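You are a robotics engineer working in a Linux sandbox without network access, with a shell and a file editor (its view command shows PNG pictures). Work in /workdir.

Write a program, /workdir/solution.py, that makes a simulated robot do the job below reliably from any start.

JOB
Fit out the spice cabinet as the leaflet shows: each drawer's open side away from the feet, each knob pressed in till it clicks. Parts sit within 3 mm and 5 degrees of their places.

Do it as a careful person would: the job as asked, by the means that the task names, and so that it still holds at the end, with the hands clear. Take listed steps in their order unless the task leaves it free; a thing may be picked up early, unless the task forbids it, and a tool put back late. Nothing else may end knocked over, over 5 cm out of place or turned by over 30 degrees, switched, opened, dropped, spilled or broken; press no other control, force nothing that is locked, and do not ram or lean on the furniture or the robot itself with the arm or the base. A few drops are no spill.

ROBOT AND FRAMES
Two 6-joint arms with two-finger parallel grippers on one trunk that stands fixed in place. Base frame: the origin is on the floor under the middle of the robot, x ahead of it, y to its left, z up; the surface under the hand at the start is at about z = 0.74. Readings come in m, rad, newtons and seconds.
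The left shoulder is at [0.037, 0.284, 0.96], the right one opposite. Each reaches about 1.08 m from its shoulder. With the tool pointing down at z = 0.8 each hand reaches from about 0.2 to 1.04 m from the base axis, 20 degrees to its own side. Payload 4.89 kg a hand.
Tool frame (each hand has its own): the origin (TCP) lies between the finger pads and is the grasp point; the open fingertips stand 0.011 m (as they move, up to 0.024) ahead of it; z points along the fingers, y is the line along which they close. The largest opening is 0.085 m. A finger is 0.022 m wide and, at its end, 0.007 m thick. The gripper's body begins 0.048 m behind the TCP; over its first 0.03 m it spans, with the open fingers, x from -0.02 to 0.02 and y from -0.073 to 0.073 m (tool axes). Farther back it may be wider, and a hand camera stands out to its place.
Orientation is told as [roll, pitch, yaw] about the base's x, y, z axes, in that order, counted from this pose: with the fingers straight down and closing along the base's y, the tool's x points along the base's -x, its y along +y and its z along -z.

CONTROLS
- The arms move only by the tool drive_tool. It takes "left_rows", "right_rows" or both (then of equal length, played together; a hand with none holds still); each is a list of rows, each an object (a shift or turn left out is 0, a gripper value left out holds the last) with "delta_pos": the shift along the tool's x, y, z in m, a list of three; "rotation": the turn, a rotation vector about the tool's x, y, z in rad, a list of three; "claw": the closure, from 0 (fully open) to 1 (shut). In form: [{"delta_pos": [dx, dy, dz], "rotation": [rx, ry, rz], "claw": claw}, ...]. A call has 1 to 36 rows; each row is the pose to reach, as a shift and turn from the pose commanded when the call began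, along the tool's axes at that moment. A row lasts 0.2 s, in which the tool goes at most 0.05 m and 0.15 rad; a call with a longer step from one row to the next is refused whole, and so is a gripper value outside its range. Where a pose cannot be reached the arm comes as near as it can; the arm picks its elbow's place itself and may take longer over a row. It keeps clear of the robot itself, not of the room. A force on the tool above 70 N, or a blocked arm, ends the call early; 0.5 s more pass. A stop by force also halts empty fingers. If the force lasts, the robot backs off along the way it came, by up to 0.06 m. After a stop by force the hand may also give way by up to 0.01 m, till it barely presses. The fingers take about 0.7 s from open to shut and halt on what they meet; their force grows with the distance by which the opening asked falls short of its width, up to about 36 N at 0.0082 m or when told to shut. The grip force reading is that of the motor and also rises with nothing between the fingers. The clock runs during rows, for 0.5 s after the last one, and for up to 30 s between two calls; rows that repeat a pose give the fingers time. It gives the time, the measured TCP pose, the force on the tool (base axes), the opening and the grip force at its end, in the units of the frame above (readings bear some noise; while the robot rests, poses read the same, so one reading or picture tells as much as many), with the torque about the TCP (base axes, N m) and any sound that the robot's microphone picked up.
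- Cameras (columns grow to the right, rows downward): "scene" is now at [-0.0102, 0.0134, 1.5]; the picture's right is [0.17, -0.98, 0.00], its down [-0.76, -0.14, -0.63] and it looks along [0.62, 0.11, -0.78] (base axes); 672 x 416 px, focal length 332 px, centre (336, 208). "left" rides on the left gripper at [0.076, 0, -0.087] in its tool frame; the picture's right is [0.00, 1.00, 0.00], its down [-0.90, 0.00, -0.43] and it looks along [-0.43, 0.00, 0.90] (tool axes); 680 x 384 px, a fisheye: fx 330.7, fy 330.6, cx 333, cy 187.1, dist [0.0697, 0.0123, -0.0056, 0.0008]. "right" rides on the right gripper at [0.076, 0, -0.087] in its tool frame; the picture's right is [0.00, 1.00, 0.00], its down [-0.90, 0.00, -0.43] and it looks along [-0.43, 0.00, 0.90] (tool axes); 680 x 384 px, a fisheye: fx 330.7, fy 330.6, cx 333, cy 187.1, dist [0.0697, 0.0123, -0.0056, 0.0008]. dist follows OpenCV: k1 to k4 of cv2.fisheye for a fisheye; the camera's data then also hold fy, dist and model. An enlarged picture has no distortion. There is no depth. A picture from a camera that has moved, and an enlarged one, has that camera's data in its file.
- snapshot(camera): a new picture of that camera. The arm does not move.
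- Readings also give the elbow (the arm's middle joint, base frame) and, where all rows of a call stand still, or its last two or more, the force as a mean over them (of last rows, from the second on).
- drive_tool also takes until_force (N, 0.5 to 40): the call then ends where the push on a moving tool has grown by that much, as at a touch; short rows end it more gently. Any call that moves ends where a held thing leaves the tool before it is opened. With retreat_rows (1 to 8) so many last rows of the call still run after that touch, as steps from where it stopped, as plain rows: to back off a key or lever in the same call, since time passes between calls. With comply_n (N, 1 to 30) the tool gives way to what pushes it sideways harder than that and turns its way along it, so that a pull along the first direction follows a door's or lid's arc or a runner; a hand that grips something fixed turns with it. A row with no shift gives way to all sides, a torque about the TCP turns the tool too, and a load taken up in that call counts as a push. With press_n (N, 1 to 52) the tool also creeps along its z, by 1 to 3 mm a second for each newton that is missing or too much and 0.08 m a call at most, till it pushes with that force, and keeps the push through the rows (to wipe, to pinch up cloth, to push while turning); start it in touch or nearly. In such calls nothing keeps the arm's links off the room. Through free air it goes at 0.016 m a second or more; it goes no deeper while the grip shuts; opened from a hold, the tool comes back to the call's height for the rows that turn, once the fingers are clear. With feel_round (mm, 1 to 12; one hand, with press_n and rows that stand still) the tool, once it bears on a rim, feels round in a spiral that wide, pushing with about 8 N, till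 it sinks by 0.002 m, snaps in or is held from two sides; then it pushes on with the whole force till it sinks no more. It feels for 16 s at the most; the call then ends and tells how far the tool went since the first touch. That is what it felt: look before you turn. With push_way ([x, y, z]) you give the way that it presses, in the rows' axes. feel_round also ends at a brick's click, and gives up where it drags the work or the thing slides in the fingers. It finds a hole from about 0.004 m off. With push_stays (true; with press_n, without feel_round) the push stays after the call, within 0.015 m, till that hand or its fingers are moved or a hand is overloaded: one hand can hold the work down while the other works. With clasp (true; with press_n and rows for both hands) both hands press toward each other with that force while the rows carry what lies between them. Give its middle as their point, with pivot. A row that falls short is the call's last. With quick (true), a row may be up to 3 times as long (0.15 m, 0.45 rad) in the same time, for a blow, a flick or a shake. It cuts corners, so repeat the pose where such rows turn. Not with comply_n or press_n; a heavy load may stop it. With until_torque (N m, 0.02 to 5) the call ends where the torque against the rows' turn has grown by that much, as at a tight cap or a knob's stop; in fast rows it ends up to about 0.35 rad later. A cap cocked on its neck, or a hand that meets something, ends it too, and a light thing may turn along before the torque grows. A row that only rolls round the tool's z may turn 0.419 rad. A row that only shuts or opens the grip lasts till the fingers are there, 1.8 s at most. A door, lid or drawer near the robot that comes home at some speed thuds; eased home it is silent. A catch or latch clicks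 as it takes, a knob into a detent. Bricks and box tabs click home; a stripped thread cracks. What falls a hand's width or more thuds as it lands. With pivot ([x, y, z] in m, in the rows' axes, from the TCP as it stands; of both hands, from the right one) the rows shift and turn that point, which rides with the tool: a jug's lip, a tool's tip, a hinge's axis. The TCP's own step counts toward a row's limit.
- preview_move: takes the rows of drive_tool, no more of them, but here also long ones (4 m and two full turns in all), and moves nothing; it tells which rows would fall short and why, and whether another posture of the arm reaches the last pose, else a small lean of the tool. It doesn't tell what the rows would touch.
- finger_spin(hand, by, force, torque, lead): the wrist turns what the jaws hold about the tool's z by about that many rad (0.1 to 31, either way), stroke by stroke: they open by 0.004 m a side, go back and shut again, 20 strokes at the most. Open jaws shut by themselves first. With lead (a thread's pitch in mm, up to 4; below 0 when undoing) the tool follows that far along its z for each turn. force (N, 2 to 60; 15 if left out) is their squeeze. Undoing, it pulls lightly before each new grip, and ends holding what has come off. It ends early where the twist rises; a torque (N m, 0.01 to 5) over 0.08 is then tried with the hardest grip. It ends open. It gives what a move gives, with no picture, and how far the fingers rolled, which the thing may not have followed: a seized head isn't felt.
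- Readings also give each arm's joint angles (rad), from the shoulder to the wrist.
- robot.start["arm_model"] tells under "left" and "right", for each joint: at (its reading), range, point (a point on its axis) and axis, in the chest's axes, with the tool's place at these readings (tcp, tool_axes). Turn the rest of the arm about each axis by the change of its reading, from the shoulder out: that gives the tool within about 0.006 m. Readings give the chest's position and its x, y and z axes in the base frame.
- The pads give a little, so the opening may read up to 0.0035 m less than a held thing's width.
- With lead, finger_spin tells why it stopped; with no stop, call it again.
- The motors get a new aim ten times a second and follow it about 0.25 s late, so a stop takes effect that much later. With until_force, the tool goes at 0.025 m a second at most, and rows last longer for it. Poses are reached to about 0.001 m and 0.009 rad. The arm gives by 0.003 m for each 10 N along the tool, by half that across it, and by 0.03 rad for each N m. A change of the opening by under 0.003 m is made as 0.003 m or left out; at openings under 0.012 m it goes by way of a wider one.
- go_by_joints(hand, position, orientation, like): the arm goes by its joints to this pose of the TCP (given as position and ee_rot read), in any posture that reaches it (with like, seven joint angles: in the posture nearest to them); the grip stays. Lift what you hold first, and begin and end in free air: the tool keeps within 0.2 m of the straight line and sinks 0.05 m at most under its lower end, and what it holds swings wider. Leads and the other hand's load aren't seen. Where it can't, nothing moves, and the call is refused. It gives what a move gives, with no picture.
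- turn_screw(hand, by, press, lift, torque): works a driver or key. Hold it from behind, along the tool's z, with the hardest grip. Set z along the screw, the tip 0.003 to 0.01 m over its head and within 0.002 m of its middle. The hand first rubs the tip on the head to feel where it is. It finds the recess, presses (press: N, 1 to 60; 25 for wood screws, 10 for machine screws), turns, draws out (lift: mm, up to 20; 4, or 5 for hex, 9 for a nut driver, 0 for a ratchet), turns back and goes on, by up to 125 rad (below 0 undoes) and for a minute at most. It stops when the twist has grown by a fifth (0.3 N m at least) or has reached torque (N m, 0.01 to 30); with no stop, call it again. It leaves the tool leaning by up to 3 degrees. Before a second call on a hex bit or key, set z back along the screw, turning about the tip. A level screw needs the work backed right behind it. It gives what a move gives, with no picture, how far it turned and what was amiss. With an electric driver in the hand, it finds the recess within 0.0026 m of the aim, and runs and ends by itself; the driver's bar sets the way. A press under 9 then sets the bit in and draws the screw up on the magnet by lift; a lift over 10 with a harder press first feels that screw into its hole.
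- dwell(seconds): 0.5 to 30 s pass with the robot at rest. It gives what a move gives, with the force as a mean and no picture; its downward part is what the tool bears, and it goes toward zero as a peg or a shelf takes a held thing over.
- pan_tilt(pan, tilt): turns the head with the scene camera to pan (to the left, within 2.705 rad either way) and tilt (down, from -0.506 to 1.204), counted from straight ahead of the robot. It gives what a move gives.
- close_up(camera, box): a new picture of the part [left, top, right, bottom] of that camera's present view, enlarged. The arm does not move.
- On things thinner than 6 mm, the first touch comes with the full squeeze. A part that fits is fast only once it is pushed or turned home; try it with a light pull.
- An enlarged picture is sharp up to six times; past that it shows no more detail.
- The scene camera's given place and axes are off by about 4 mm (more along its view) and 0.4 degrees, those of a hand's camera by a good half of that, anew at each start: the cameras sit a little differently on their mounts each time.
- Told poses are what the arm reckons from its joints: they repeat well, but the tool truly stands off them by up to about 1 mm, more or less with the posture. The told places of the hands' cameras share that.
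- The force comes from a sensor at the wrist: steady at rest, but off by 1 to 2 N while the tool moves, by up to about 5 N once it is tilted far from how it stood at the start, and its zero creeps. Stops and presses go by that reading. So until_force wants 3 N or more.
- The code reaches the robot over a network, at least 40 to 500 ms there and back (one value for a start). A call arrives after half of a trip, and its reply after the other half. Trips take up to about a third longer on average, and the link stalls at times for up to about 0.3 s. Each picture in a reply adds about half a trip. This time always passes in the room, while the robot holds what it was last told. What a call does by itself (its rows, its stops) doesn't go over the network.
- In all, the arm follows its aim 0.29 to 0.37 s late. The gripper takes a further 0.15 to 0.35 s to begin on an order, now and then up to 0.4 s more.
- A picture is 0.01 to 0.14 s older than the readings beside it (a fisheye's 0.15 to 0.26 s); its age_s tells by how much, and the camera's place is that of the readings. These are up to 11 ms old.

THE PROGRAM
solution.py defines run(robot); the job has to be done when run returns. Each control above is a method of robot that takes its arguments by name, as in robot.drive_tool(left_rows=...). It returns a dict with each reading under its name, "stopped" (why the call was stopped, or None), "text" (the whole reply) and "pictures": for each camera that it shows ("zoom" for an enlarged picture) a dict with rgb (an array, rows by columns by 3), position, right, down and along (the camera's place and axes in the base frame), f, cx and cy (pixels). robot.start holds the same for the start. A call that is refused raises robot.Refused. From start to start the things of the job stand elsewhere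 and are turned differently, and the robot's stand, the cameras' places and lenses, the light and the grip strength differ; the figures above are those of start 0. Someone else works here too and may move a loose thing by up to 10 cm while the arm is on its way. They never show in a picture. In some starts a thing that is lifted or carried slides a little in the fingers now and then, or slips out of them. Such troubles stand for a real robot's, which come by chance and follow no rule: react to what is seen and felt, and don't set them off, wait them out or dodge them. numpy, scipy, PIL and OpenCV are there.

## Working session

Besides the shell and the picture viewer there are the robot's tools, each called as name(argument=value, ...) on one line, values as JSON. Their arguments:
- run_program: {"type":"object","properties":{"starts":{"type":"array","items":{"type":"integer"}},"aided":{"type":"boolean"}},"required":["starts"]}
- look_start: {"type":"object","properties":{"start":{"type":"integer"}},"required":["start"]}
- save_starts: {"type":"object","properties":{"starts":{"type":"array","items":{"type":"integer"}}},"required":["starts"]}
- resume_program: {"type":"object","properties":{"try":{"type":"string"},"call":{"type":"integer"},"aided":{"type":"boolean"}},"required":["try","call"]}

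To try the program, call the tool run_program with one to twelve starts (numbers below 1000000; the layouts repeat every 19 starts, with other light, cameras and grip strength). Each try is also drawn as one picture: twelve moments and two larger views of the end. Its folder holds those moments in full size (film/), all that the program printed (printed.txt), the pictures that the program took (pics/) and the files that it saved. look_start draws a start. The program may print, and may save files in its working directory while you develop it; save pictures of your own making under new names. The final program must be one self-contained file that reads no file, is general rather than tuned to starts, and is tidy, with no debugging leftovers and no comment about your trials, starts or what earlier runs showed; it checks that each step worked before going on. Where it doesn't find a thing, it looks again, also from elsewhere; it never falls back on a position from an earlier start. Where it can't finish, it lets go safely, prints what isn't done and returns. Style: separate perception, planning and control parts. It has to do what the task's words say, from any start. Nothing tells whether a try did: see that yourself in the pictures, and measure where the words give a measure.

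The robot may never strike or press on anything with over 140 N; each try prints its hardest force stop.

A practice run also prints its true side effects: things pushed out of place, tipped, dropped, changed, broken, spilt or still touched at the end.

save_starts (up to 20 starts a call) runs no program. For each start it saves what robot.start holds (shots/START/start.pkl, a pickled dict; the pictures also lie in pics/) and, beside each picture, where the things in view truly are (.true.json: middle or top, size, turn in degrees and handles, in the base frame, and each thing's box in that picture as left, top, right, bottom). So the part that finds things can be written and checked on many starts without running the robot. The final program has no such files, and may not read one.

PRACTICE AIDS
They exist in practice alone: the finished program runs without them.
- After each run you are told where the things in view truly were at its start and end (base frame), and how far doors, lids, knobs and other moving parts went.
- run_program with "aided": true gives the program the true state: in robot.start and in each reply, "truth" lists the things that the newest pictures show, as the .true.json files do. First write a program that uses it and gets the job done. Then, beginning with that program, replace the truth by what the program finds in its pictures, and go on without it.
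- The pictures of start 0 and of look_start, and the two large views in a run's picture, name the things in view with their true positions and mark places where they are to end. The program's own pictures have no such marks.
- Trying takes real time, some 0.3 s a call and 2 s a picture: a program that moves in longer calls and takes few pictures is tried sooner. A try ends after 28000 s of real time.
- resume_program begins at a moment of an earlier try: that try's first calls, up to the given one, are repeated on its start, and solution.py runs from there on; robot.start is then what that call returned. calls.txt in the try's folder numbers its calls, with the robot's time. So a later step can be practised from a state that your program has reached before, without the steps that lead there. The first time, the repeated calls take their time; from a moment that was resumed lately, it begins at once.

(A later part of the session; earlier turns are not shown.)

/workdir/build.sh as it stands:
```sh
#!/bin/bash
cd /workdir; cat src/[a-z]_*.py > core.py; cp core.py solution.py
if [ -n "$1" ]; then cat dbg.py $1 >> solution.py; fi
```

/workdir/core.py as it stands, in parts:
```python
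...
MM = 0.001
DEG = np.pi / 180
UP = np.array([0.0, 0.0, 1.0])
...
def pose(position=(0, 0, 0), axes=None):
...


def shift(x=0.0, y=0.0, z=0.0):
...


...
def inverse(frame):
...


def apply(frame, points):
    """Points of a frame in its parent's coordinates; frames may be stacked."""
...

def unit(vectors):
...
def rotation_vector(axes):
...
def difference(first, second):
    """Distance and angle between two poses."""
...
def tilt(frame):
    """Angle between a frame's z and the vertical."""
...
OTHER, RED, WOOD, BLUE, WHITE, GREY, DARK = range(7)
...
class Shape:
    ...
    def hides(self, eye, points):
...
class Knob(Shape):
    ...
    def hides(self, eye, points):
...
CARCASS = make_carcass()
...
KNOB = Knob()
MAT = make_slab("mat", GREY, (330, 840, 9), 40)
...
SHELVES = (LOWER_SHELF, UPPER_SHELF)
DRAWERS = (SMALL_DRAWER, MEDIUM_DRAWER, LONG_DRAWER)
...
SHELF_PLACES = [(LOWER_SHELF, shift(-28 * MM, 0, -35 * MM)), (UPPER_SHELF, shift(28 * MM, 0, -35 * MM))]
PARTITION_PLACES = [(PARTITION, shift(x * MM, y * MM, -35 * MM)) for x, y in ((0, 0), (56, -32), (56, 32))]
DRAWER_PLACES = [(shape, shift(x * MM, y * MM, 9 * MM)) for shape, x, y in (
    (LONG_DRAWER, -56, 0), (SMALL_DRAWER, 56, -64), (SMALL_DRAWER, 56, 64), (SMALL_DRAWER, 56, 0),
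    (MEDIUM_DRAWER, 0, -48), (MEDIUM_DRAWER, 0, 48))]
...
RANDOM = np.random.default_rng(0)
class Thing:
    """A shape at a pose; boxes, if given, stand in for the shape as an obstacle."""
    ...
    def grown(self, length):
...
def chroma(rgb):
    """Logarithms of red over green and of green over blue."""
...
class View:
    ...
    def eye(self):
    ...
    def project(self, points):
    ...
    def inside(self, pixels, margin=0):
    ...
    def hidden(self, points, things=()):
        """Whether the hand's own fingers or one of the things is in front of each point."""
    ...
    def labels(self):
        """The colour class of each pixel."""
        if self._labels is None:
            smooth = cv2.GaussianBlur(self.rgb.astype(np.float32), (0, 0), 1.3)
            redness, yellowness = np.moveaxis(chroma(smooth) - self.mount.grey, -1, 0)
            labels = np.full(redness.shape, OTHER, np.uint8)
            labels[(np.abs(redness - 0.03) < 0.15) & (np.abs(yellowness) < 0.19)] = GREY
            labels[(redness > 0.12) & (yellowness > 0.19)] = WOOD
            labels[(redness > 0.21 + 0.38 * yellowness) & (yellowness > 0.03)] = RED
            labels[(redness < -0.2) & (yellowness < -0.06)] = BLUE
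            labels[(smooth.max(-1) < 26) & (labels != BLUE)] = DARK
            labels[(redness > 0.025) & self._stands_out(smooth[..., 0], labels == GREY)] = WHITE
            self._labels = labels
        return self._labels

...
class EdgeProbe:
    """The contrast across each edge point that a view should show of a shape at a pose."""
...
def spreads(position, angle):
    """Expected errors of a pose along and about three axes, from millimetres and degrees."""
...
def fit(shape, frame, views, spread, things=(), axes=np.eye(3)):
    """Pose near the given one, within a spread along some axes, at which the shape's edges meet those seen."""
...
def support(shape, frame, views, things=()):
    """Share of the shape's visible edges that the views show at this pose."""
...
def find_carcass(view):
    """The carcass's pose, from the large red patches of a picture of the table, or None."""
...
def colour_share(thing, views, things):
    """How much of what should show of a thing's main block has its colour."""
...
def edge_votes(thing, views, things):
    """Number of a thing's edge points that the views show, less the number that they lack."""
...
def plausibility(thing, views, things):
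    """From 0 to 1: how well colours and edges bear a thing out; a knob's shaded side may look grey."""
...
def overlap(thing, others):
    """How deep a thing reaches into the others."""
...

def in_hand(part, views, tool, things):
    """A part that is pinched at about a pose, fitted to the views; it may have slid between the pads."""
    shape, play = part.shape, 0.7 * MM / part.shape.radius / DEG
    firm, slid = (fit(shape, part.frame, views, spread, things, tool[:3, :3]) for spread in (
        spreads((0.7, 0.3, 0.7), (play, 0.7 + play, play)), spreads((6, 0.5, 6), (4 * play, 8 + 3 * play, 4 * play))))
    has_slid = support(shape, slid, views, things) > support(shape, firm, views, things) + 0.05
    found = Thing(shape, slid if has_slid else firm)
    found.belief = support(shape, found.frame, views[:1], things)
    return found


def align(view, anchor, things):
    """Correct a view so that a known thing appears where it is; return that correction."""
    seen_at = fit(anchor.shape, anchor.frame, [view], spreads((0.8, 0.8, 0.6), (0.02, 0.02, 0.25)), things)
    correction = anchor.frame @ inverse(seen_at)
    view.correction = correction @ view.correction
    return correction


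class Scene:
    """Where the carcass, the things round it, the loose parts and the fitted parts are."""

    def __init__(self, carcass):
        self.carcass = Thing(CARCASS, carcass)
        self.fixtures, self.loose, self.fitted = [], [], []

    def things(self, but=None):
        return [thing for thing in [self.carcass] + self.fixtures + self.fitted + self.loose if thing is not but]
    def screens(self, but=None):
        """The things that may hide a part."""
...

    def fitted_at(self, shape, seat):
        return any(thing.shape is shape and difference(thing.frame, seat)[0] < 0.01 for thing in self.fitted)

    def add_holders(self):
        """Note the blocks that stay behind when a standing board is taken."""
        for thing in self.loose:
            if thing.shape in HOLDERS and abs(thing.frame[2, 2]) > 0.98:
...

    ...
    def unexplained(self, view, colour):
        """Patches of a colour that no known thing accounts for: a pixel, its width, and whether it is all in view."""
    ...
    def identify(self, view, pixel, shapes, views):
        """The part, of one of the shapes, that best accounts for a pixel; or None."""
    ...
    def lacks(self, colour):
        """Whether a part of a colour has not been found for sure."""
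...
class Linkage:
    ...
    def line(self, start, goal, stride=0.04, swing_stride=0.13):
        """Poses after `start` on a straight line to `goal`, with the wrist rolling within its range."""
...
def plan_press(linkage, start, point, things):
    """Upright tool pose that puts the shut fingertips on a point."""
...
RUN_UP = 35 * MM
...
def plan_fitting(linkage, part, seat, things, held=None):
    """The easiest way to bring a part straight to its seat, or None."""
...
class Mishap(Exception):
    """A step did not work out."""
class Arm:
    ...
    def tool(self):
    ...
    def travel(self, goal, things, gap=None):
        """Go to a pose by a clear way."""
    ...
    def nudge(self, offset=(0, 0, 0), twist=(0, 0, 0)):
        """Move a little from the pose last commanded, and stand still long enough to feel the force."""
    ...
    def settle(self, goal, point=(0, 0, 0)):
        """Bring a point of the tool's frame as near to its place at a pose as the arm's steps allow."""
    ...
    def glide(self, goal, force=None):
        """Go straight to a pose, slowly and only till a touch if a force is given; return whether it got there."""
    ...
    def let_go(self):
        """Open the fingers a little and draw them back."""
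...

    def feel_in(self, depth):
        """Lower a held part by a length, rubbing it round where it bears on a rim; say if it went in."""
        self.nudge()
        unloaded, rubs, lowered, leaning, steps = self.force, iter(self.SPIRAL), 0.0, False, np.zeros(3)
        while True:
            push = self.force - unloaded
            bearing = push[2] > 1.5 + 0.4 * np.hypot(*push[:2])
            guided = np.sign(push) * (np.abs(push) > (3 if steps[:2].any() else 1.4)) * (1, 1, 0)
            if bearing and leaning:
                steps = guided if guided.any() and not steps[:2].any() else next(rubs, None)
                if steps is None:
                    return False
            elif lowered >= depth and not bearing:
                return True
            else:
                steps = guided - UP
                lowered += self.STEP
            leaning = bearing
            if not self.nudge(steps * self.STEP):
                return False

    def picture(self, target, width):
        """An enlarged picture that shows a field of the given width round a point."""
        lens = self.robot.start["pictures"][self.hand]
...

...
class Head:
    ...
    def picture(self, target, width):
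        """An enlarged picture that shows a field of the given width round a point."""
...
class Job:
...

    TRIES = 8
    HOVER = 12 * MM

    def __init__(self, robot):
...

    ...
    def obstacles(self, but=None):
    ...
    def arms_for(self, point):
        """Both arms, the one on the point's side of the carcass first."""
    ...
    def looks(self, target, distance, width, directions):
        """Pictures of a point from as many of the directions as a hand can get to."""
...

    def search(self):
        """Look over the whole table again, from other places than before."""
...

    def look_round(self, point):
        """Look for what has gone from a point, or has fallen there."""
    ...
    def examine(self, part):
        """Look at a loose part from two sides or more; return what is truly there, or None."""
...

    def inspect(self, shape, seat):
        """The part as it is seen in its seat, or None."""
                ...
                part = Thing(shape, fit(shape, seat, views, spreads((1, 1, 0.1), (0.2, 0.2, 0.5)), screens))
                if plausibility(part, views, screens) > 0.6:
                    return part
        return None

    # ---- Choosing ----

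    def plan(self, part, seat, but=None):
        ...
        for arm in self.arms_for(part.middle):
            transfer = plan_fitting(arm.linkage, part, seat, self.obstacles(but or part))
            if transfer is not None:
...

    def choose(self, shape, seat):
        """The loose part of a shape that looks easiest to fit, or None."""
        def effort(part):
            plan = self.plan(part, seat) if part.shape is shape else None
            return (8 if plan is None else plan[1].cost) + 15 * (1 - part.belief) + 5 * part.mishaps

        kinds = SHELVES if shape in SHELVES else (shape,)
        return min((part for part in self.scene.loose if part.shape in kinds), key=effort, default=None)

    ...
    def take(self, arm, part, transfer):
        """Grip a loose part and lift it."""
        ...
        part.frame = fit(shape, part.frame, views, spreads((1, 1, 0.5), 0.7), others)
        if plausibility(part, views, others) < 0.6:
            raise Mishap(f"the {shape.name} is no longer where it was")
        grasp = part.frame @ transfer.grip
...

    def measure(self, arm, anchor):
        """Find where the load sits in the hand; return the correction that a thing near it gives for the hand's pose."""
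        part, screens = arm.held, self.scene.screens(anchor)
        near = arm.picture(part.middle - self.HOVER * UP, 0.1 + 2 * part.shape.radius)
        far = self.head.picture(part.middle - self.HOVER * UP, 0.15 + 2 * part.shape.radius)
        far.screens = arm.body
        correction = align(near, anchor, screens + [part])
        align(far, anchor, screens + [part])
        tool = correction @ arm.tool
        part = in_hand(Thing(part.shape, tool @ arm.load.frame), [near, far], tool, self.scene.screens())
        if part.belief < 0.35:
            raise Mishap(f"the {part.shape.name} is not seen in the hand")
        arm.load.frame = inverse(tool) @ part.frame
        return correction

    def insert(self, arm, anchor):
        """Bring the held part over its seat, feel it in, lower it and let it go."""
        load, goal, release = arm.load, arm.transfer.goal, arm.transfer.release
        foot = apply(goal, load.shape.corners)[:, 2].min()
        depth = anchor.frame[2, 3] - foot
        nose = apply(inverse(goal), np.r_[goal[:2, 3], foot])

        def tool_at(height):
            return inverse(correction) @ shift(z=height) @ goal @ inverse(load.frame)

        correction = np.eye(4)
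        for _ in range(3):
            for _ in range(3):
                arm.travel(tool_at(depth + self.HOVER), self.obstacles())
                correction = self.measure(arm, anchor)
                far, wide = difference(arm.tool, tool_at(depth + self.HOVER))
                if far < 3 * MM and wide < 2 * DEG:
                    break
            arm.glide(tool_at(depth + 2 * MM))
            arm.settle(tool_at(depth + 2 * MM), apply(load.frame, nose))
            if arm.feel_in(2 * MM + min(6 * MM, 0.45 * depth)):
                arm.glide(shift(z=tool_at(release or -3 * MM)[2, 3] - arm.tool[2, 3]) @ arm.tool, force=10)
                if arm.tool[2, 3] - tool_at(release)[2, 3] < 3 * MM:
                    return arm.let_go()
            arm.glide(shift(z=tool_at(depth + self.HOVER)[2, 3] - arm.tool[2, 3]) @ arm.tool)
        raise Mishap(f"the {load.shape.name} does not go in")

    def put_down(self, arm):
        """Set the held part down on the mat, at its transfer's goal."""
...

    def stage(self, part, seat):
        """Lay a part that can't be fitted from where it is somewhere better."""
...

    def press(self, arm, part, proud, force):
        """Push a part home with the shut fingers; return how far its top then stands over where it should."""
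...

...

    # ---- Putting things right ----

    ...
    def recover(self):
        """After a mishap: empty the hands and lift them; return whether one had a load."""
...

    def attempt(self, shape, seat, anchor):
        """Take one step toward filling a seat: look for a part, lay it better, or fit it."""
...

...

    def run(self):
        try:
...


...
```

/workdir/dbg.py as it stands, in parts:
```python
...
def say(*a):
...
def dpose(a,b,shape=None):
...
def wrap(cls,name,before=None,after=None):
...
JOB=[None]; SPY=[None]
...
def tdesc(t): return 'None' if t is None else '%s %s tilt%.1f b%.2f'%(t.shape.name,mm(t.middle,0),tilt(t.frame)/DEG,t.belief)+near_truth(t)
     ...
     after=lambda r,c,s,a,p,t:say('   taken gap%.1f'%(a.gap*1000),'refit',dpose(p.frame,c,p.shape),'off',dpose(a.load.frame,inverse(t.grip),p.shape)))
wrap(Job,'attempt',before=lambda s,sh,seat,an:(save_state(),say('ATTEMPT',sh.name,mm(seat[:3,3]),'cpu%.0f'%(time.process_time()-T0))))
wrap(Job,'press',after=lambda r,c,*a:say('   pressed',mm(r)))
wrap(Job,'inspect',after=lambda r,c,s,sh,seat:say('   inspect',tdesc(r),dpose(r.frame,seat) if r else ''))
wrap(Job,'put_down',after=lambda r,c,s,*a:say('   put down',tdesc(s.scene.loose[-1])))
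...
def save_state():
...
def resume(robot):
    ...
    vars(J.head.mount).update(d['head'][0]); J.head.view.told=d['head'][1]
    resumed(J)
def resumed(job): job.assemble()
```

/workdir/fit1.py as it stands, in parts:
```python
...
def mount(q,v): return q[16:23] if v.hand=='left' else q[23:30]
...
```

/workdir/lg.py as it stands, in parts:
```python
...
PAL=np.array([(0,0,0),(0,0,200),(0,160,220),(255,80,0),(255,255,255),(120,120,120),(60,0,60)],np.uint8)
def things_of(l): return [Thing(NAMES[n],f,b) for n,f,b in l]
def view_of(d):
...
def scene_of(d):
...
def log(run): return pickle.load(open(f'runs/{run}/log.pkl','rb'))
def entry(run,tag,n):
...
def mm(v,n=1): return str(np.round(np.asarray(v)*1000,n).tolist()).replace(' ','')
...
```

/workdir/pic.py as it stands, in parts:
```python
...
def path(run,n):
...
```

View /workdir/tmp/v.png

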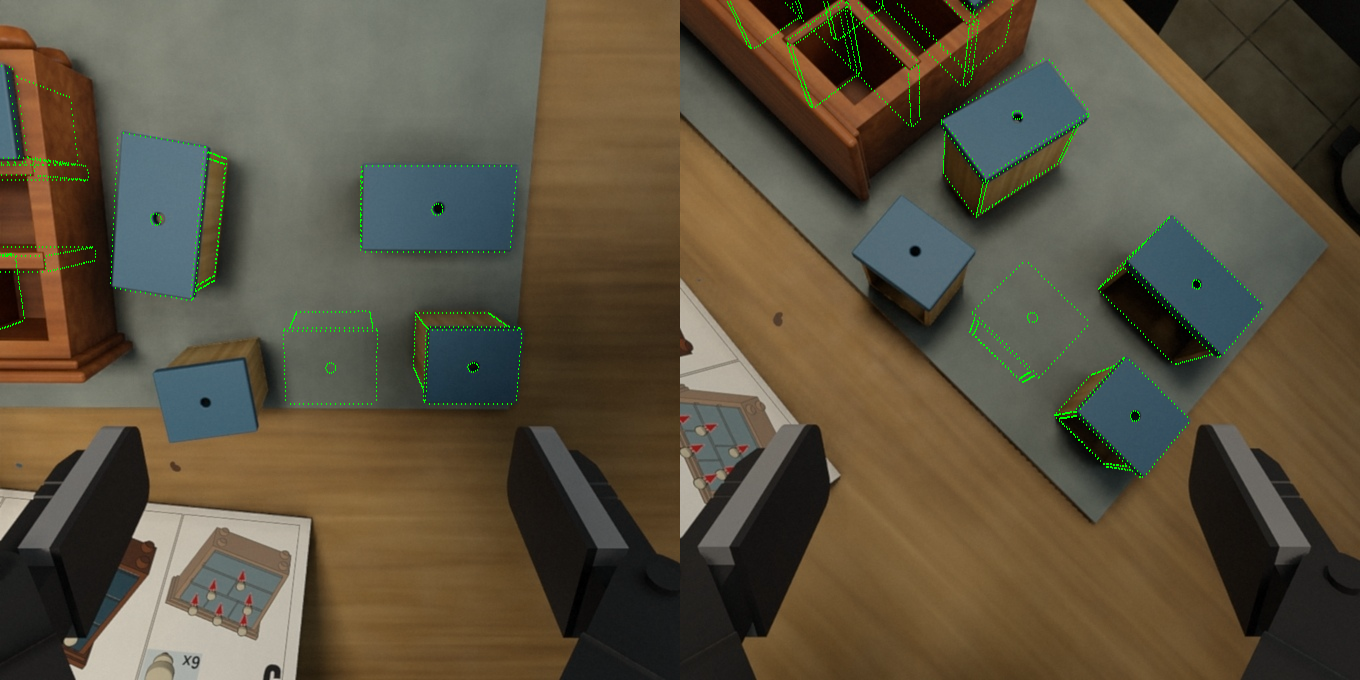

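```bash
cd /workdir && export OMP_NUM_THREADS=1; cat > /tmp/t.py <<'E'
import sys; sys.path.insert(0,'/workdir')
from lg import *
import core
V,T,S,e=entry('015_start2','update',253)
S.loose=[t for t in S.loose if np.linalg.norm(t.middle-e['near'])>0.02]
print(S.lacks(BLUE),[(t.shape.name,mm(t.middle,0)) for t in S.loose if t.shape.colour==BLUE])
for v in V: print(S.unexplained(v,BLUE))
op=core.plausibility
def pl(t,vs,th):
    r=op(t,vs,th); print('  ',t.shape.name,mm(t.middle),'tilt %.0f'%(tilt(t.frame)/DEG),'col %.2f sup %.2f'%(colour_share(t,vs,th),support(t.shape,t.frame,vs,th)),['%.2f'%support(t.shape,t.frame,[v],th) for v in vs],'ov %.1f'%(overlap(t,[x for x in th if x not in S.fixtures])*1000)); return r
core.plausibility=pl
for v in V:
    for px,w,wh in S.unexplained(v,BLUE): print(S.identify(v,px,list(DRAWERS),V))
cv2.imwrite('/workdir/tmp/v.png',np.hstack([PAL[v.labels] for v in V])[::2,::2])
E
python /tmp/t.py
```

```text
True [('medium drawer', '[525.0,340.0,786.0]'), ('small drawer', '[731.0,-49.0,784.0]'), ('small drawer', '[626.0,368.0,787.0]'), ('medium drawer', '[532.0,170.0,790.0]')]
[(array([206, 400]), np.float32(34.794304), np.True_)]
[(array([227, 234]), np.float32(10.5401), np.True_), (array([191, 257]), np.float32(4.6486), np.True_)]
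   small drawer [650.6,192.0,787.3] tilt 0 col 0.73 sup 0.76 ['0.74', '0.79'] ov -0.0
   medium drawer [653.2,176.1,786.8] tilt 1 col 0.51 sup 0.54 ['0.58', '0.50'] ov -0.0
   small drawer [665.0,183.1,790.5] tilt 28 col 0.83 sup 0.47 ['0.67', '0.38'] ov -0.0
   small drawer [651.3,188.8,786.7] tilt 6 col 0.73 sup 0.73 ['0.69', '0.80'] ov -0.0
   small drawer [672.9,189.1,791.6] tilt 39 col 0.78 sup 0.35 ['0.45', '0.24'] ov -0.0
   medium drawer [706.7,192.2,783.5] tilt 85 col 0.65 sup 0.25 ['0.27', '0.24'] ov -0.0
   medium drawer [703.4,185.1,791.9] tilt 79 col 0.56 sup 0.18 ['0.19', '0.17'] ov -0.0
   medium drawer [708.9,193.5,783.9] tilt 77 col 0.50 sup 0.21 ['0.19', '0.23'] ov -0.0
   long drawer [727.9,249.2,786.5] tilt 116 col 0.11 sup 0.13 ['0.05', '0.19'] ov -0.0
   long drawer [728.9,228.5,792.6] tilt 123 col 0.12 sup 0.23 ['0.16', '0.27'] ov -0.0
   long drawer [713.5,213.7,790.0] tilt 174 col 0.40 sup 0.32 ['0.15', '0.59'] ov -0.0
None
   small drawer [650.6,192.0,787.4] tilt 0 col 0.74 sup 0.75 ['0.73', '0.79'] ov -0.0
   medium drawer [653.2,176.2,787.2] tilt 1 col 0.51 sup 0.54 ['0.58', '0.51'] ov -0.0
   small drawer [657.5,194.1,792.3] tilt 13 col 0.78 sup 0.52 ['0.59', '0.47'] ov -0.0
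   small drawer [650.6,192.0,787.5] tilt 0 col 0.73 sup 0.75 ['0.73', '0.79'] ov -0.0
   small drawer [671.4,188.8,794.5] tilt 38 col 0.76 sup 0.30 ['0.38', '0.23'] ov -0.0
   medium drawer [685.4,194.1,802.8] tilt 81 col 0.94 sup 0.30 ['0.41', '0.09'] ov -0.0
   medium drawer [707.8,185.7,779.1] tilt 78 col 0.53 sup 0.23 ['0.24', '0.22'] ov -0.0
   medium drawer [707.8,202.4,785.5] tilt 76 col 0.44 sup 0.25 ['0.21', '0.29'] ov -0.0
   long drawer [721.5,213.5,775.7] tilt 94 col 0.23 sup 0.27 ['0.25', '0.29'] ov -0.0
   long drawer [720.1,160.0,775.4] tilt 89 col 0.31 sup 0.22 ['0.16', '0.29'] ov -0.0
   long drawer [714.8,154.8,785.8] tilt 80 col 0.31 sup 0.21 ['0.19', '0.23'] ov -0.0
None
   small drawer [650.7,191.9,787.0] tilt 1 col 0.74 sup 0.79 ['0.80', '0.77'] ov -0.0
   small drawer [650.7,191.9,787.2] tilt 1 col 0.74 sup 0.79 ['0.80', '0.79'] ov -0.0
   medium drawer [653.2,176.2,786.8] tilt 1 col 0.52 sup 0.54 ['0.58', '0.50'] ov -0.0
   small drawer [680.4,186.3,791.1] tilt 47 col 0.79 sup 0.31 ['0.31', '0.32'] ov -0.0
   small drawer [679.9,184.4,792.9] tilt 46 col 0.78 sup 0.14 ['0.08', '0.21'] ov -0.0
   small drawer [681.3,192.1,791.5] tilt 53 col 0.77 sup 0.26 ['0.36', '0.17'] ov -0.0
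   medium drawer [710.0,183.5,779.0] tilt 79 col 0.56 sup 0.32 ['0.26', '0.39'] ov -0.0
   medium drawer [716.7,177.1,770.3] tilt 84 col 0.62 sup 0.19 ['0.23', '0.13'] ov -0.0
   medium drawer [708.9,193.2,782.9] tilt 77 col 0.48 sup 0.23 ['0.21', '0.25'] ov -0.0
   long drawer [732.5,226.4,791.1] tilt 123 col 0.11 sup 0.15 ['0.09', '0.19'] ov -0.0
   long drawer [728.7,215.6,792.3] tilt 121 col 0.12 sup 0.18 ['0.10', '0.22'] ov -0.0
   long drawer [722.3,206.5,782.4] tilt 109 col 0.23 sup 0.20 ['0.26', '0.15'] ov -0.0
None
```

```bash
cd /workdir && export OMP_NUM_THREADS=1; cat > t_chroma.py <<'E'
from lg import *
import glob
acc={'blue':[],'mat':[],'white':[],'red':[]}
for r in sys.argv[1:]:
  for e in log(r):
    if e['tag'] not in ('refine',): continue
    S=scene_of(e['scene']); T=things_of(e['things'])[0]
    for d in e['views']:
        v=view_of(d); sm=cv2.GaussianBlur(v.rgb.astype(np.float32),(0,0),1.3); ch=chroma(sm)-v.mount.grey
        def add(key,pts,others):
            px=v.project(pts)[0]; ok=v.inside(px,2)&~v.hidden(pts,others); c,rw=px[ok].round().astype(int).T
            acc[key].append(np.c_[ch[rw,c],sm[rw,c].max(-1)])
        sh=T.shape
        main=(sh.colours==sh.colour)
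        pts=apply(T.frame,sh.points[main]); n=sh.normals[main]@T.frame[:3,:3].T
        f=((unit(v.eye-pts)*n).sum(1)>0.35)&~sh.hides(apply(inverse(T.frame),v.eye),sh.points[main]+0.3*MM*sh.normals[main])
        add({BLUE:'blue',WHITE:'white',RED:'red'}[sh.colour],pts[f],[t for t in S.screens() if np.linalg.norm(t.middle-T.middle)>0.005])
        mat=[t for t in S.fixtures if t.shape is MAT][0]
        pts=apply(mat.frame,RANDOM.uniform((-.155,-.41,0),(.155,.41,0),(1500,3)))
        add('mat',pts,[t.grown(8*MM) for t in S.screens()])
img=np.full((700,900,3),255,np.uint8)
for key,col in (('mat',(128,128,128)),('blue',(255,0,0)),('red',(0,0,255)),('white',(0,180,0))):
    a=np.concatenate(acc[key]); a=a[a[:,2]>26]; a=a[RANDOM.permutation(len(a))[:8000]]
    for x,y,_ in a: cv2.circle(img,(int(450+x*400),int(420-y*400)),1,col,-1)
for t in np.arange(-1,1.01,0.2):
    cv2.line(img,(int(450+t*400),0),(int(450+t*400),700),(200,200,200)); cv2.line(img,(0,int(420-t*400)),(900,int(420-t*400)),(200,200,200))
    cv2.putText(img,'%.1f'%t,(int(450+t*400),690),0,0.4,(0,0,0)); cv2.putText(img,'%.1f'%t,(0,int(420-t*400)),0,0.4,(0,0,0))
cv2.imwrite('tmp/v.png',img)
E
python t_chroma.py 015_start0 015_start2 015_start3 012_start1 013_start1
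```

```text
(no output)
```

View /workdir/tmp/v.png

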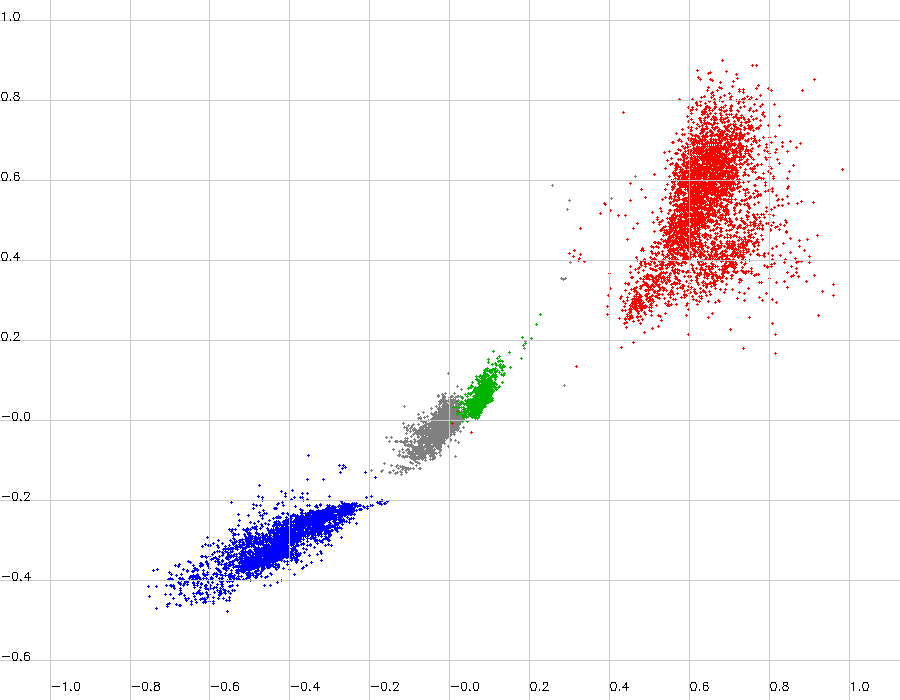

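```bash
cd /workdir && export OMP_NUM_THREADS=1; cat > /tmp/t.py <<'E'
import sys; sys.path.insert(0,'/workdir')
from lg import *
V,T,S,e=entry('015_start2','update',253)
v=V[1]; sm=cv2.GaussianBlur(v.rgb.astype(np.float32),(0,0),1.3); ch=chroma(sm)-v.mount.grey
print(v.mount.level,[(np.round(ch[y,x],2).tolist(),sm[y,x].round().tolist()) for x,y in ((220,220),(260,255),(240,290),(200,250),(340,110))])
V,T,S,e=entry('015_start0','refine',413); m=V[0].mount
sm=cv2.GaussianBlur(cv2.imread('runs/015_start0/pics/461_zoom.png')[:,:,::-1].astype(np.float32),(0,0),1.3); ch=chroma(sm)-m.grey
print(m.level,[(np.round(ch[y,x],2).tolist(),sm[y,x].round().tolist()) for x,y in ((350,310),(350,400),(350,480),(300,530),(400,530),(200,400),(200,600))])
# z slide
for run,n in (('015_start3',246),('015_start3',260),('015_start3',283),('015_start3',156),('015_start3',216),('015_start3',63),('015_start2',384),('015_start2',387)):
    V,T,S,e=entry(run,'in_hand',n); tool=e['tool']; sh=T[0].shape; th=S.screens()
    for sp in (spreads((0.7,0.3,0.7),(0.25,1,0.25)),spreads((5,0.5,6),(0.4,8,0.4)),spreads((1,0.5,6),(0.3,1,0.3))):
        f=fit(sh,e['prior'],V,sp,th,tool[:3,:3]); d=inverse(tool)@f; p=inverse(tool)@e['prior']
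        print(n,mm(apply(d,sh.middle)-apply(p,sh.middle)),np.round(rotation_vector(d@inverse(p))/DEG,1),'%.3f'%support(sh,f,V,th),edge_votes(Thing(sh,f),V,th))
E
python /tmp/t.py
```

```text
103.0 [([-0.20000000298023224, -0.20999999344348907], [85.0, 107.0, 118.0]), ([-0.20000000298023224, -0.20999999344348907], [85.0, 107.0, 118.0]), ([-0.20000000298023224, -0.20999999344348907], [85.0, 106.0, 117.0]), ([-0.1899999976158142, -0.20999999344348907], [85.0, 106.0, 117.0]), ([-0.27000001072883606, -0.23000000417232513], [74.0, 101.0, 114.0])]
113.0 [([-0.23999999463558197, -0.25999999046325684], [69.0, 87.0, 97.0]), ([-0.17000000178813934, -0.23000000417232513], [87.0, 101.0, 109.0]), ([-0.1599999964237213, -0.23000000417232513], [93.0, 107.0, 117.0]), ([-0.1899999976158142, -0.23000000417232513], [102.0, 121.0, 131.0]), ([-0.18000000715255737, -0.2199999988079071], [107.0, 125.0, 134.0]), ([-0.029999999329447746, -0.029999999329447746], [124.0, 125.0, 111.0]), ([-0.03999999910593033, -0.05999999865889549], [108.0, 109.0, 98.0])]
246 [-0.1,-0.2,-0.3] [0.  0.1 0.1] 0.942 183
246 [0.8,-0.4,-2.0] [-0.1 -0.5  0.2] 0.942 183
246 [0.5,-0.3,-1.6] [-0.  -0.2  0.1] 0.942 183
260 [1.1,0.1,0.2] [ 0.1  0.7 -0.1] 0.907 174
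260 [5.5,-0.2,-1.8] [-0.1  2.2 -0.1] 0.884 165
260 [0.4,0.2,3.5] [-0.1 -0.  -0.1] 0.913 181
283 [0.5,-0.4,0.1] [-0.1  0.  -0. ] 0.899 173
283 [1.0,-0.5,-0.4] [-0.2 -0.4  0.1] 0.898 172
283 [0.6,-0.5,-0.3] [-0.2  0.2  0. ] 0.903 175
156 [-1.1,-0.2,-0.4] [0.1 0.1 0. ] 0.934 185
156 [0.3,-0.0,-4.2] [-0.3 -0.7 -0.6] 0.945 179
156 [-0.0,-0.3,-3.9] [-0.1 -0.3 -0. ] 0.951 183
216 [0.2,-0.1,-0.2] [-0.  -0.5  0.3] 0.935 174
216 [3.2,-0.3,-6.0] [ 0.2 11.2  0.5] 0.932 152
216 [0.6,-0.2,-2.8] [-0.   0.1  0.4] 0.943 172
63 [-1.4,0.3,-1.0] [-0.5 -0.3  0.2] 0.913 218
63 [-1.6,0.2,-1.1] [-0.6 -0.5  0.3] 0.947 236
63 [-1.5,0.3,-1.0] [-0.6 -0.4  0.2] 0.917 220
384 [0.2,-0.6,3.8] [0.2 0.2 0.2] 0.642 89
384 [0.1,1.8,7.2] [0.5 0.6 0.1] 0.965 296
384 [0.0,1.8,7.3] [0.4 0.6 0. ] 0.962 294
387 [0.1,-0.1,0.1] [-0.1 -0.  -0. ] 0.960 273
387 [0.1,-0.1,0.1] [-0.2 -0.  -0.1] 0.956 271
387 [0.1,-0.1,0.1] [-0.1 -0.  -0.1] 0.943 263
```

```bash
cd /workdir && export OMP_NUM_THREADS=1 && cat > ed.py <<'E'
def sub(f,a,b,n=1):
    f=f if '.' in f else __import__('glob').glob(f'/workdir/src/{f}_*.py')[0]
    s=open(f).read(); assert s.count(a)>=1,(f,a); open(f,'w').write(s.replace(a,b) if n==0 else s.replace(a,b,n))
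def between(f,a,b,new):
    f=f if '.' in f else __import__('glob').glob(f'/workdir/src/{f}_*.py')[0]
    s=open(f).read(); i=s.index(a); j=s.index(b,i+1) if b else len(s); open(f,'w').write(s[:i]+new+s[j:])
E
python - <<'E'
from ed import *
sub('c','''            labels[(redness < -0.2) & (yellowness < -0.06)] = BLUE
''','''            glaring = (redness < -0.06) & (yellowness < -0.17) & (smooth[..., 2] > 0.8 * self.mount.level)
            labels[(redness < -0.2) & (yellowness < -0.06) | glaring] = BLUE
''')
between('d','def in_hand(','def align(','''def in_hand(part, views, tool, things):
    """A part that is pinched at about a pose, fitted to the views; it may have sunk or swung between the pads."""
    shape, closing = part.shape, tool[:3, 1]
    level = unit(np.cross(closing, UP))
    play = 2.5 if shape is KNOB else 0.25
    sunk, swung = (fit(shape, part.frame, views, spread, things, np.c_[level, closing, np.cross(level, closing)])
                   for spread in (spreads((0.7, 0.4, 3), (play, 0.6 + play, play)),
                                  spreads((5, 0.5, 6), (2 * play, 8 + 2 * play, 2 * play))))
    has_swung = support(shape, swung, views, things) > support(shape, sunk, views, things) + 0.05
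    found = Thing(shape, swung if has_swung else sunk)
    found.belief = support(shape, found.frame, views[:1], things)
    return found


''')
sub('d','''    def fitted_at(self''','''    def follow_carcass(self, view):
        """Move the carcass and what is in it to where a view shows it; return whether the view bears that out."""
        screens, before = self.screens(self.carcass), self.carcass.frame
        if len(EdgeProbe(view, CARCASS, before, MM, screens).points) < 50:
            return True
        for spread in (spreads((1.5, 1.5, 0), (0, 0, 0.5)), spreads((8, 8, 0), (0, 0, 3))):
            frame = fit(CARCASS, before, [view], spread, screens)
            if support(CARCASS, frame, [view], screens) > 0.6:
                self.move_carcass(frame)
                return True
        return False

    def move_carcass(self, frame):
        motion = frame @ inverse(self.carcass.frame)
        for thing in [self.carcass] + self.fitted:
            thing.frame = motion @ thing.frame

    def fitted_at(self''')
between('g','    def feel_in(','    def picture(','''    def feel_in(self, depth):
        """Lower a held part by a length, rubbing it round where it bears on a rim; say if it went in."""
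        self.nudge()
        unloaded, spiral, lowered, leaning, steps = self.force, iter(self.SPIRAL), 0.0, False, np.zeros(3)
        while True:
            push = self.force - unloaded
            bearing = push[2] > 1.5 + 0.4 * np.hypot(*push[:2])
            guided = np.sign(push) * (np.abs(push) > (3 if steps[:2].any() else 1.4)) * (1, 1, 0)
            if bearing and leaning:
                rubs = (rub for rub in spiral if rub @ push > -3.5)
                steps = guided if guided.any() and not steps[:2].any() else next(rubs, None)
                if steps is None:
                    return False
            elif lowered >= depth and not bearing:
                return True
            else:
                steps = guided - UP
                lowered += self.STEP
            leaning = bearing
            if not self.nudge(steps * self.STEP):
                return False

''')
sub('h','''        if plausibility(part, views, others) < 0.6:
            raise Mishap(f"the {shape.name} is no''','''        if support(shape, part.frame, views, others) < 0.45:
            raise Mishap(f"the {shape.name} is no''')
sub('h','''                if plausibility(part, views, screens) > 0.6:
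''','''                part.belief = plausibility(part, views, screens)
                if part.belief > 0.6:
''')
sub('h','''    HOVER = 12 * MM
''','''    HOVER = 15 * MM
''')
between('h','    def measure(','    def put_down(','''    def measure(self, arm, anchor):
        """Find where the load sits in the hand; return the correction that a thing near it gives for the hand's pose."""
        part, screens = arm.held, self.scene.screens(anchor)
        self.check_carcass()
        near = arm.picture(part.middle - self.HOVER * UP, 0.1 + 2 * part.shape.radius)
        far = self.head.picture(part.middle - self.HOVER * UP, 0.15 + 2 * part.shape.radius)
        far.screens = arm.body
        correction = align(near, anchor, screens + [part])
        align(far, anchor, screens + [part])
        tool = correction @ arm.tool
        part = in_hand(Thing(part.shape, tool @ arm.load.frame), [near, far], tool, self.scene.screens())
        if part.belief < 0.35:
            raise Mishap(f"the {part.shape.name} is not seen in the hand")
        arm.load.frame = inverse(tool) @ part.frame
        return correction

    def insert(self, arm, seat):
        """Bring the held part over its seat, feel it in, lower it and let it go; return how high it then stands."""
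        load, release, likeness = arm.load, arm.transfer.release, inverse(seat.frame) @ arm.transfer.goal
        foot = apply(seat.frame, load.shape.corners)[:, 2].min()
        depth = seat.anchor.frame[2, 3] - foot
        nose = apply(inverse(arm.transfer.goal), np.r_[seat.frame[:2, 3], foot])
        lead, entry, slack = np.array((3, 3.6, 3) if load.shape is KNOB else (7, 9, 12)) * MM

        def tool_at(height):
            return inverse(correction) @ shift(z=height) @ seat.frame @ likeness @ inverse(load.frame)

        def height():
            return arm.tool[2, 3] - tool_at(0)[2, 3]

        correction = np.eye(4)
        for _ in range(5):
            for _ in range(3):
                arm.travel(tool_at(depth + self.HOVER), self.obstacles())
                correction = self.measure(arm, seat.anchor)
                far, wide = difference(arm.tool, tool_at(depth + self.HOVER))
                if far < 3 * MM and wide < 2 * DEG:
                    break
            arm.glide(tool_at(depth + lead))
            arm.settle(tool_at(depth + lead), apply(load.frame, nose))
            if arm.feel_in(lead + entry):
                arm.glide(shift(z=(release or -3 * MM) - height()) @ arm.tool, force=10)
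                proud = height()
                if proud < release + slack:
                    arm.let_go()
                    return proud
            arm.glide(shift(z=depth + self.HOVER - height()) @ arm.tool)
        raise Mishap(f"the {load.shape.name} does not go in")

''')
sub('h','''    def search(self):''','''    def check_carcass(self):
        """See whether the carcass has been shifted, and look for it anew if it is gone."""
        screens = [thing for arm in self.arms.values() for thing in arm.body + ([arm.held] if arm.load else [])]
        view = self.head.picture(self.scene.carcass.middle, 0.42)
        view.screens = screens
        if not self.scene.follow_carcass(view):
            frame = find_carcass(self.head.picture(self.scene.carcass.middle, 0.8))
            if frame is not None:
                self.scene.move_carcass(frame)
                self.scene.follow_carcass(view)

    def search(self):''')
between('h','    def inspect(','    # ---- Choosing','''    def inspect(self, seat):
        """The part as it is seen in its seat, or None."""
        screens = self.scene.screens()
        for toward in (UP, unit([-0.3, 0.3, 1])):
            views = self.looks(seat.top, 0.2, 0.3, [toward])
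            if views:
                part = Thing(seat.shape, fit(seat.shape, seat.frame, views, spreads((1, 1, 0.1), (0.2, 0.2, 0.5)), screens))
                part.belief = plausibility(part, views, screens)
                if part.belief > 0.6:
                    return part
        return None

''')
sub('h','plan_fitting(arm.linkage, part, seat, self','plan_fitting(arm.linkage, part, seat.frame, self')
sub('h','''    def choose(self, shape, seat):
        """The loose part of a shape that looks easiest to fit, or None."""
        def effort(part):
            plan = self.plan(part, seat) if part.shape is shape else None''','''    def choose(self, seat):
        """The loose part that looks easiest to fit at a seat, or None."""
        def effort(part):
            plan = self.plan(part, seat) if part.shape is seat.shape else None''')
sub('h','kinds = SHELVES if shape in SHELVES else (shape,)','kinds = SHELVES if seat.shape in SHELVES else (seat.shape,)')
between('h','    def press(','    # ---- Putting','''    def press(self, arm, seat, proud, force):
        """Push a part home with the shut fingers; return how far its top then stands over where it should."""
        tool = plan_press(arm.linkage, arm.tool, seat.top, self.obstacles())
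        arm.travel(shift(z=proud + 10 * MM) @ tool, self.obstacles() + [Thing(seat.shape, shift(z=proud) @ seat.frame)], gap=0)
        arm.glide(shift(z=-12 * MM) @ tool, force=force)
        height = arm.tool[2, 3] - tool[2, 3]
        arm.glide(shift(z=RUN_UP) @ arm.tool)
        return height

    def finish(self, arm, seat, proud):
        """Press a part that stands in its seat home, and see that it is there."""
        shape, self.trouble_spot = seat.shape, seat.top
        for force in (35, 40) if shape is KNOB else (12, 25):
            proud = self.press(arm, seat, max(proud, 0) + 3 * MM, force)
            if proud < 1 * MM and (arm.clicked or shape is not KNOB):
                break
        if proud < -5 * MM:
            raise Mishap(f"the {shape.name} is not in its seat")
        if proud > 1.5 * MM:
            self.scene.loose.append(Thing(shape, shift(z=proud) @ seat.frame))
            raise Mishap(f"the {shape.name} stands proud")
        seat.part = self.inspect(seat) or Thing(shape, seat.frame)
        self.scene.fitted.append(seat.part)

''')
between('h','    def attempt(','    def run(self)','''    def attempt(self, seat):
        """Take one step toward filling a seat: look for a part, lay it better, or fit it."""
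        part = self.choose(seat)
        if part is None:
            return self.search()
        part.mishaps += 1
        self.trouble_spot = part.middle
        part = self.examine(part)
        if part is None:
            raise Mishap(f"the {seat.shape.name} is not where it was seen")
        if part.shape is seat.shape:
            plan = self.plan(part, seat)
            if plan is None:
                return self.stage(part, seat)
            arm, transfer = plan
            self.take(arm, part, transfer)
            self.finish(arm, seat, self.insert(arm, seat))

    def fill(self, seat):
        """Try some times to fit a part at a seat."""
        for _ in range(self.TRIES):
            if seat.part is not None:
                return
            try:
                self.attempt(seat)
            except (Mishap, self.robot.Refused) as mishap:
                print(mishap)
                if self.recover() and self.inspect(seat):
                    self.finish(self.arms_for(seat.top)[0], seat, 5 * MM)
                elif self.trouble_spot is not None:
                    self.look_round(self.trouble_spot)

    def steps(self):
        """The leaflet's steps, each a list of seats."""
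        for places in (SHELF_PLACES, PARTITION_PLACES, DRAWER_PLACES):
            seats = [Seat(shape, self.scene.carcass, place) for shape, place in places]
            yield seats
        yield [Seat(KNOB, seat.part, np.eye(4)) for seat in seats[1:] + seats[:1]]

    def assemble(self):
        for seats in self.steps():
            for seat in seats + seats:
                self.fill(seat)
            if any(seat.part is None for seat in seats):
                return

''')
between('d','    def fitted_at(','    def add_holders','')
sub('d','class Scene:','''class Seat:
    """A place, in the frame of the thing that takes it, where a part of a shape is to end."""

    def __init__(self, shape, anchor, place):
        self.shape, self.anchor, self.place, self.part = shape, anchor, place, None

    @property
    def frame(self):
        return self.anchor.frame @ self.place

    @property
    def top(self):
        return apply(self.frame, self.shape.corners[:, 2].max() * UP)


class Scene:''')
f='dbg.py'
sub(f,"before=lambda s,sh,seat,an:(save_state(),say('ATTEMPT',sh.name,mm(seat[:3,3]),","before=lambda s,seat:(save_state(),say('ATTEMPT',seat.shape.name,mm(seat.top),")
sub(f,"after=lambda r,c,s,sh,seat:say('   inspect',tdesc(r),dpose(r.frame,seat)","after=lambda r,c,s,seat:say('   inspect',tdesc(r),dpose(r.frame,seat.frame)")
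sub(f,"def resumed(job): job.assemble()","""def resumed(job): job.run()
Seat_init=Seat.__init__
def seat_init(s,*a):
    Seat_init(s,*a); s.part=next((t for t in JOB[0].scene.fitted if t.shape is s.shape and difference(t.frame,s.frame)[0]<0.01),None)
Seat.__init__=seat_init
wrap(Scene,'follow_carcass',before=lambda s,v:s.carcass.frame.copy(),after=lambda r,c,s,v:say('   carcass',r,dpose(s.carcass.frame,c),'sup%.2f'%support(CARCASS,s.carcass.frame,[v],s.screens(s.carcass))) if not r or difference(c,s.carcass.frame)[0]>0.0005 else 0)""")
sub(f,"    resumed(J)","    J.get_bearings=lambda:0\n    resumed(J)")
E
./build.sh x0.py; python -c "import solution"; rm -f trace.txt
```

```text
(no output)
```

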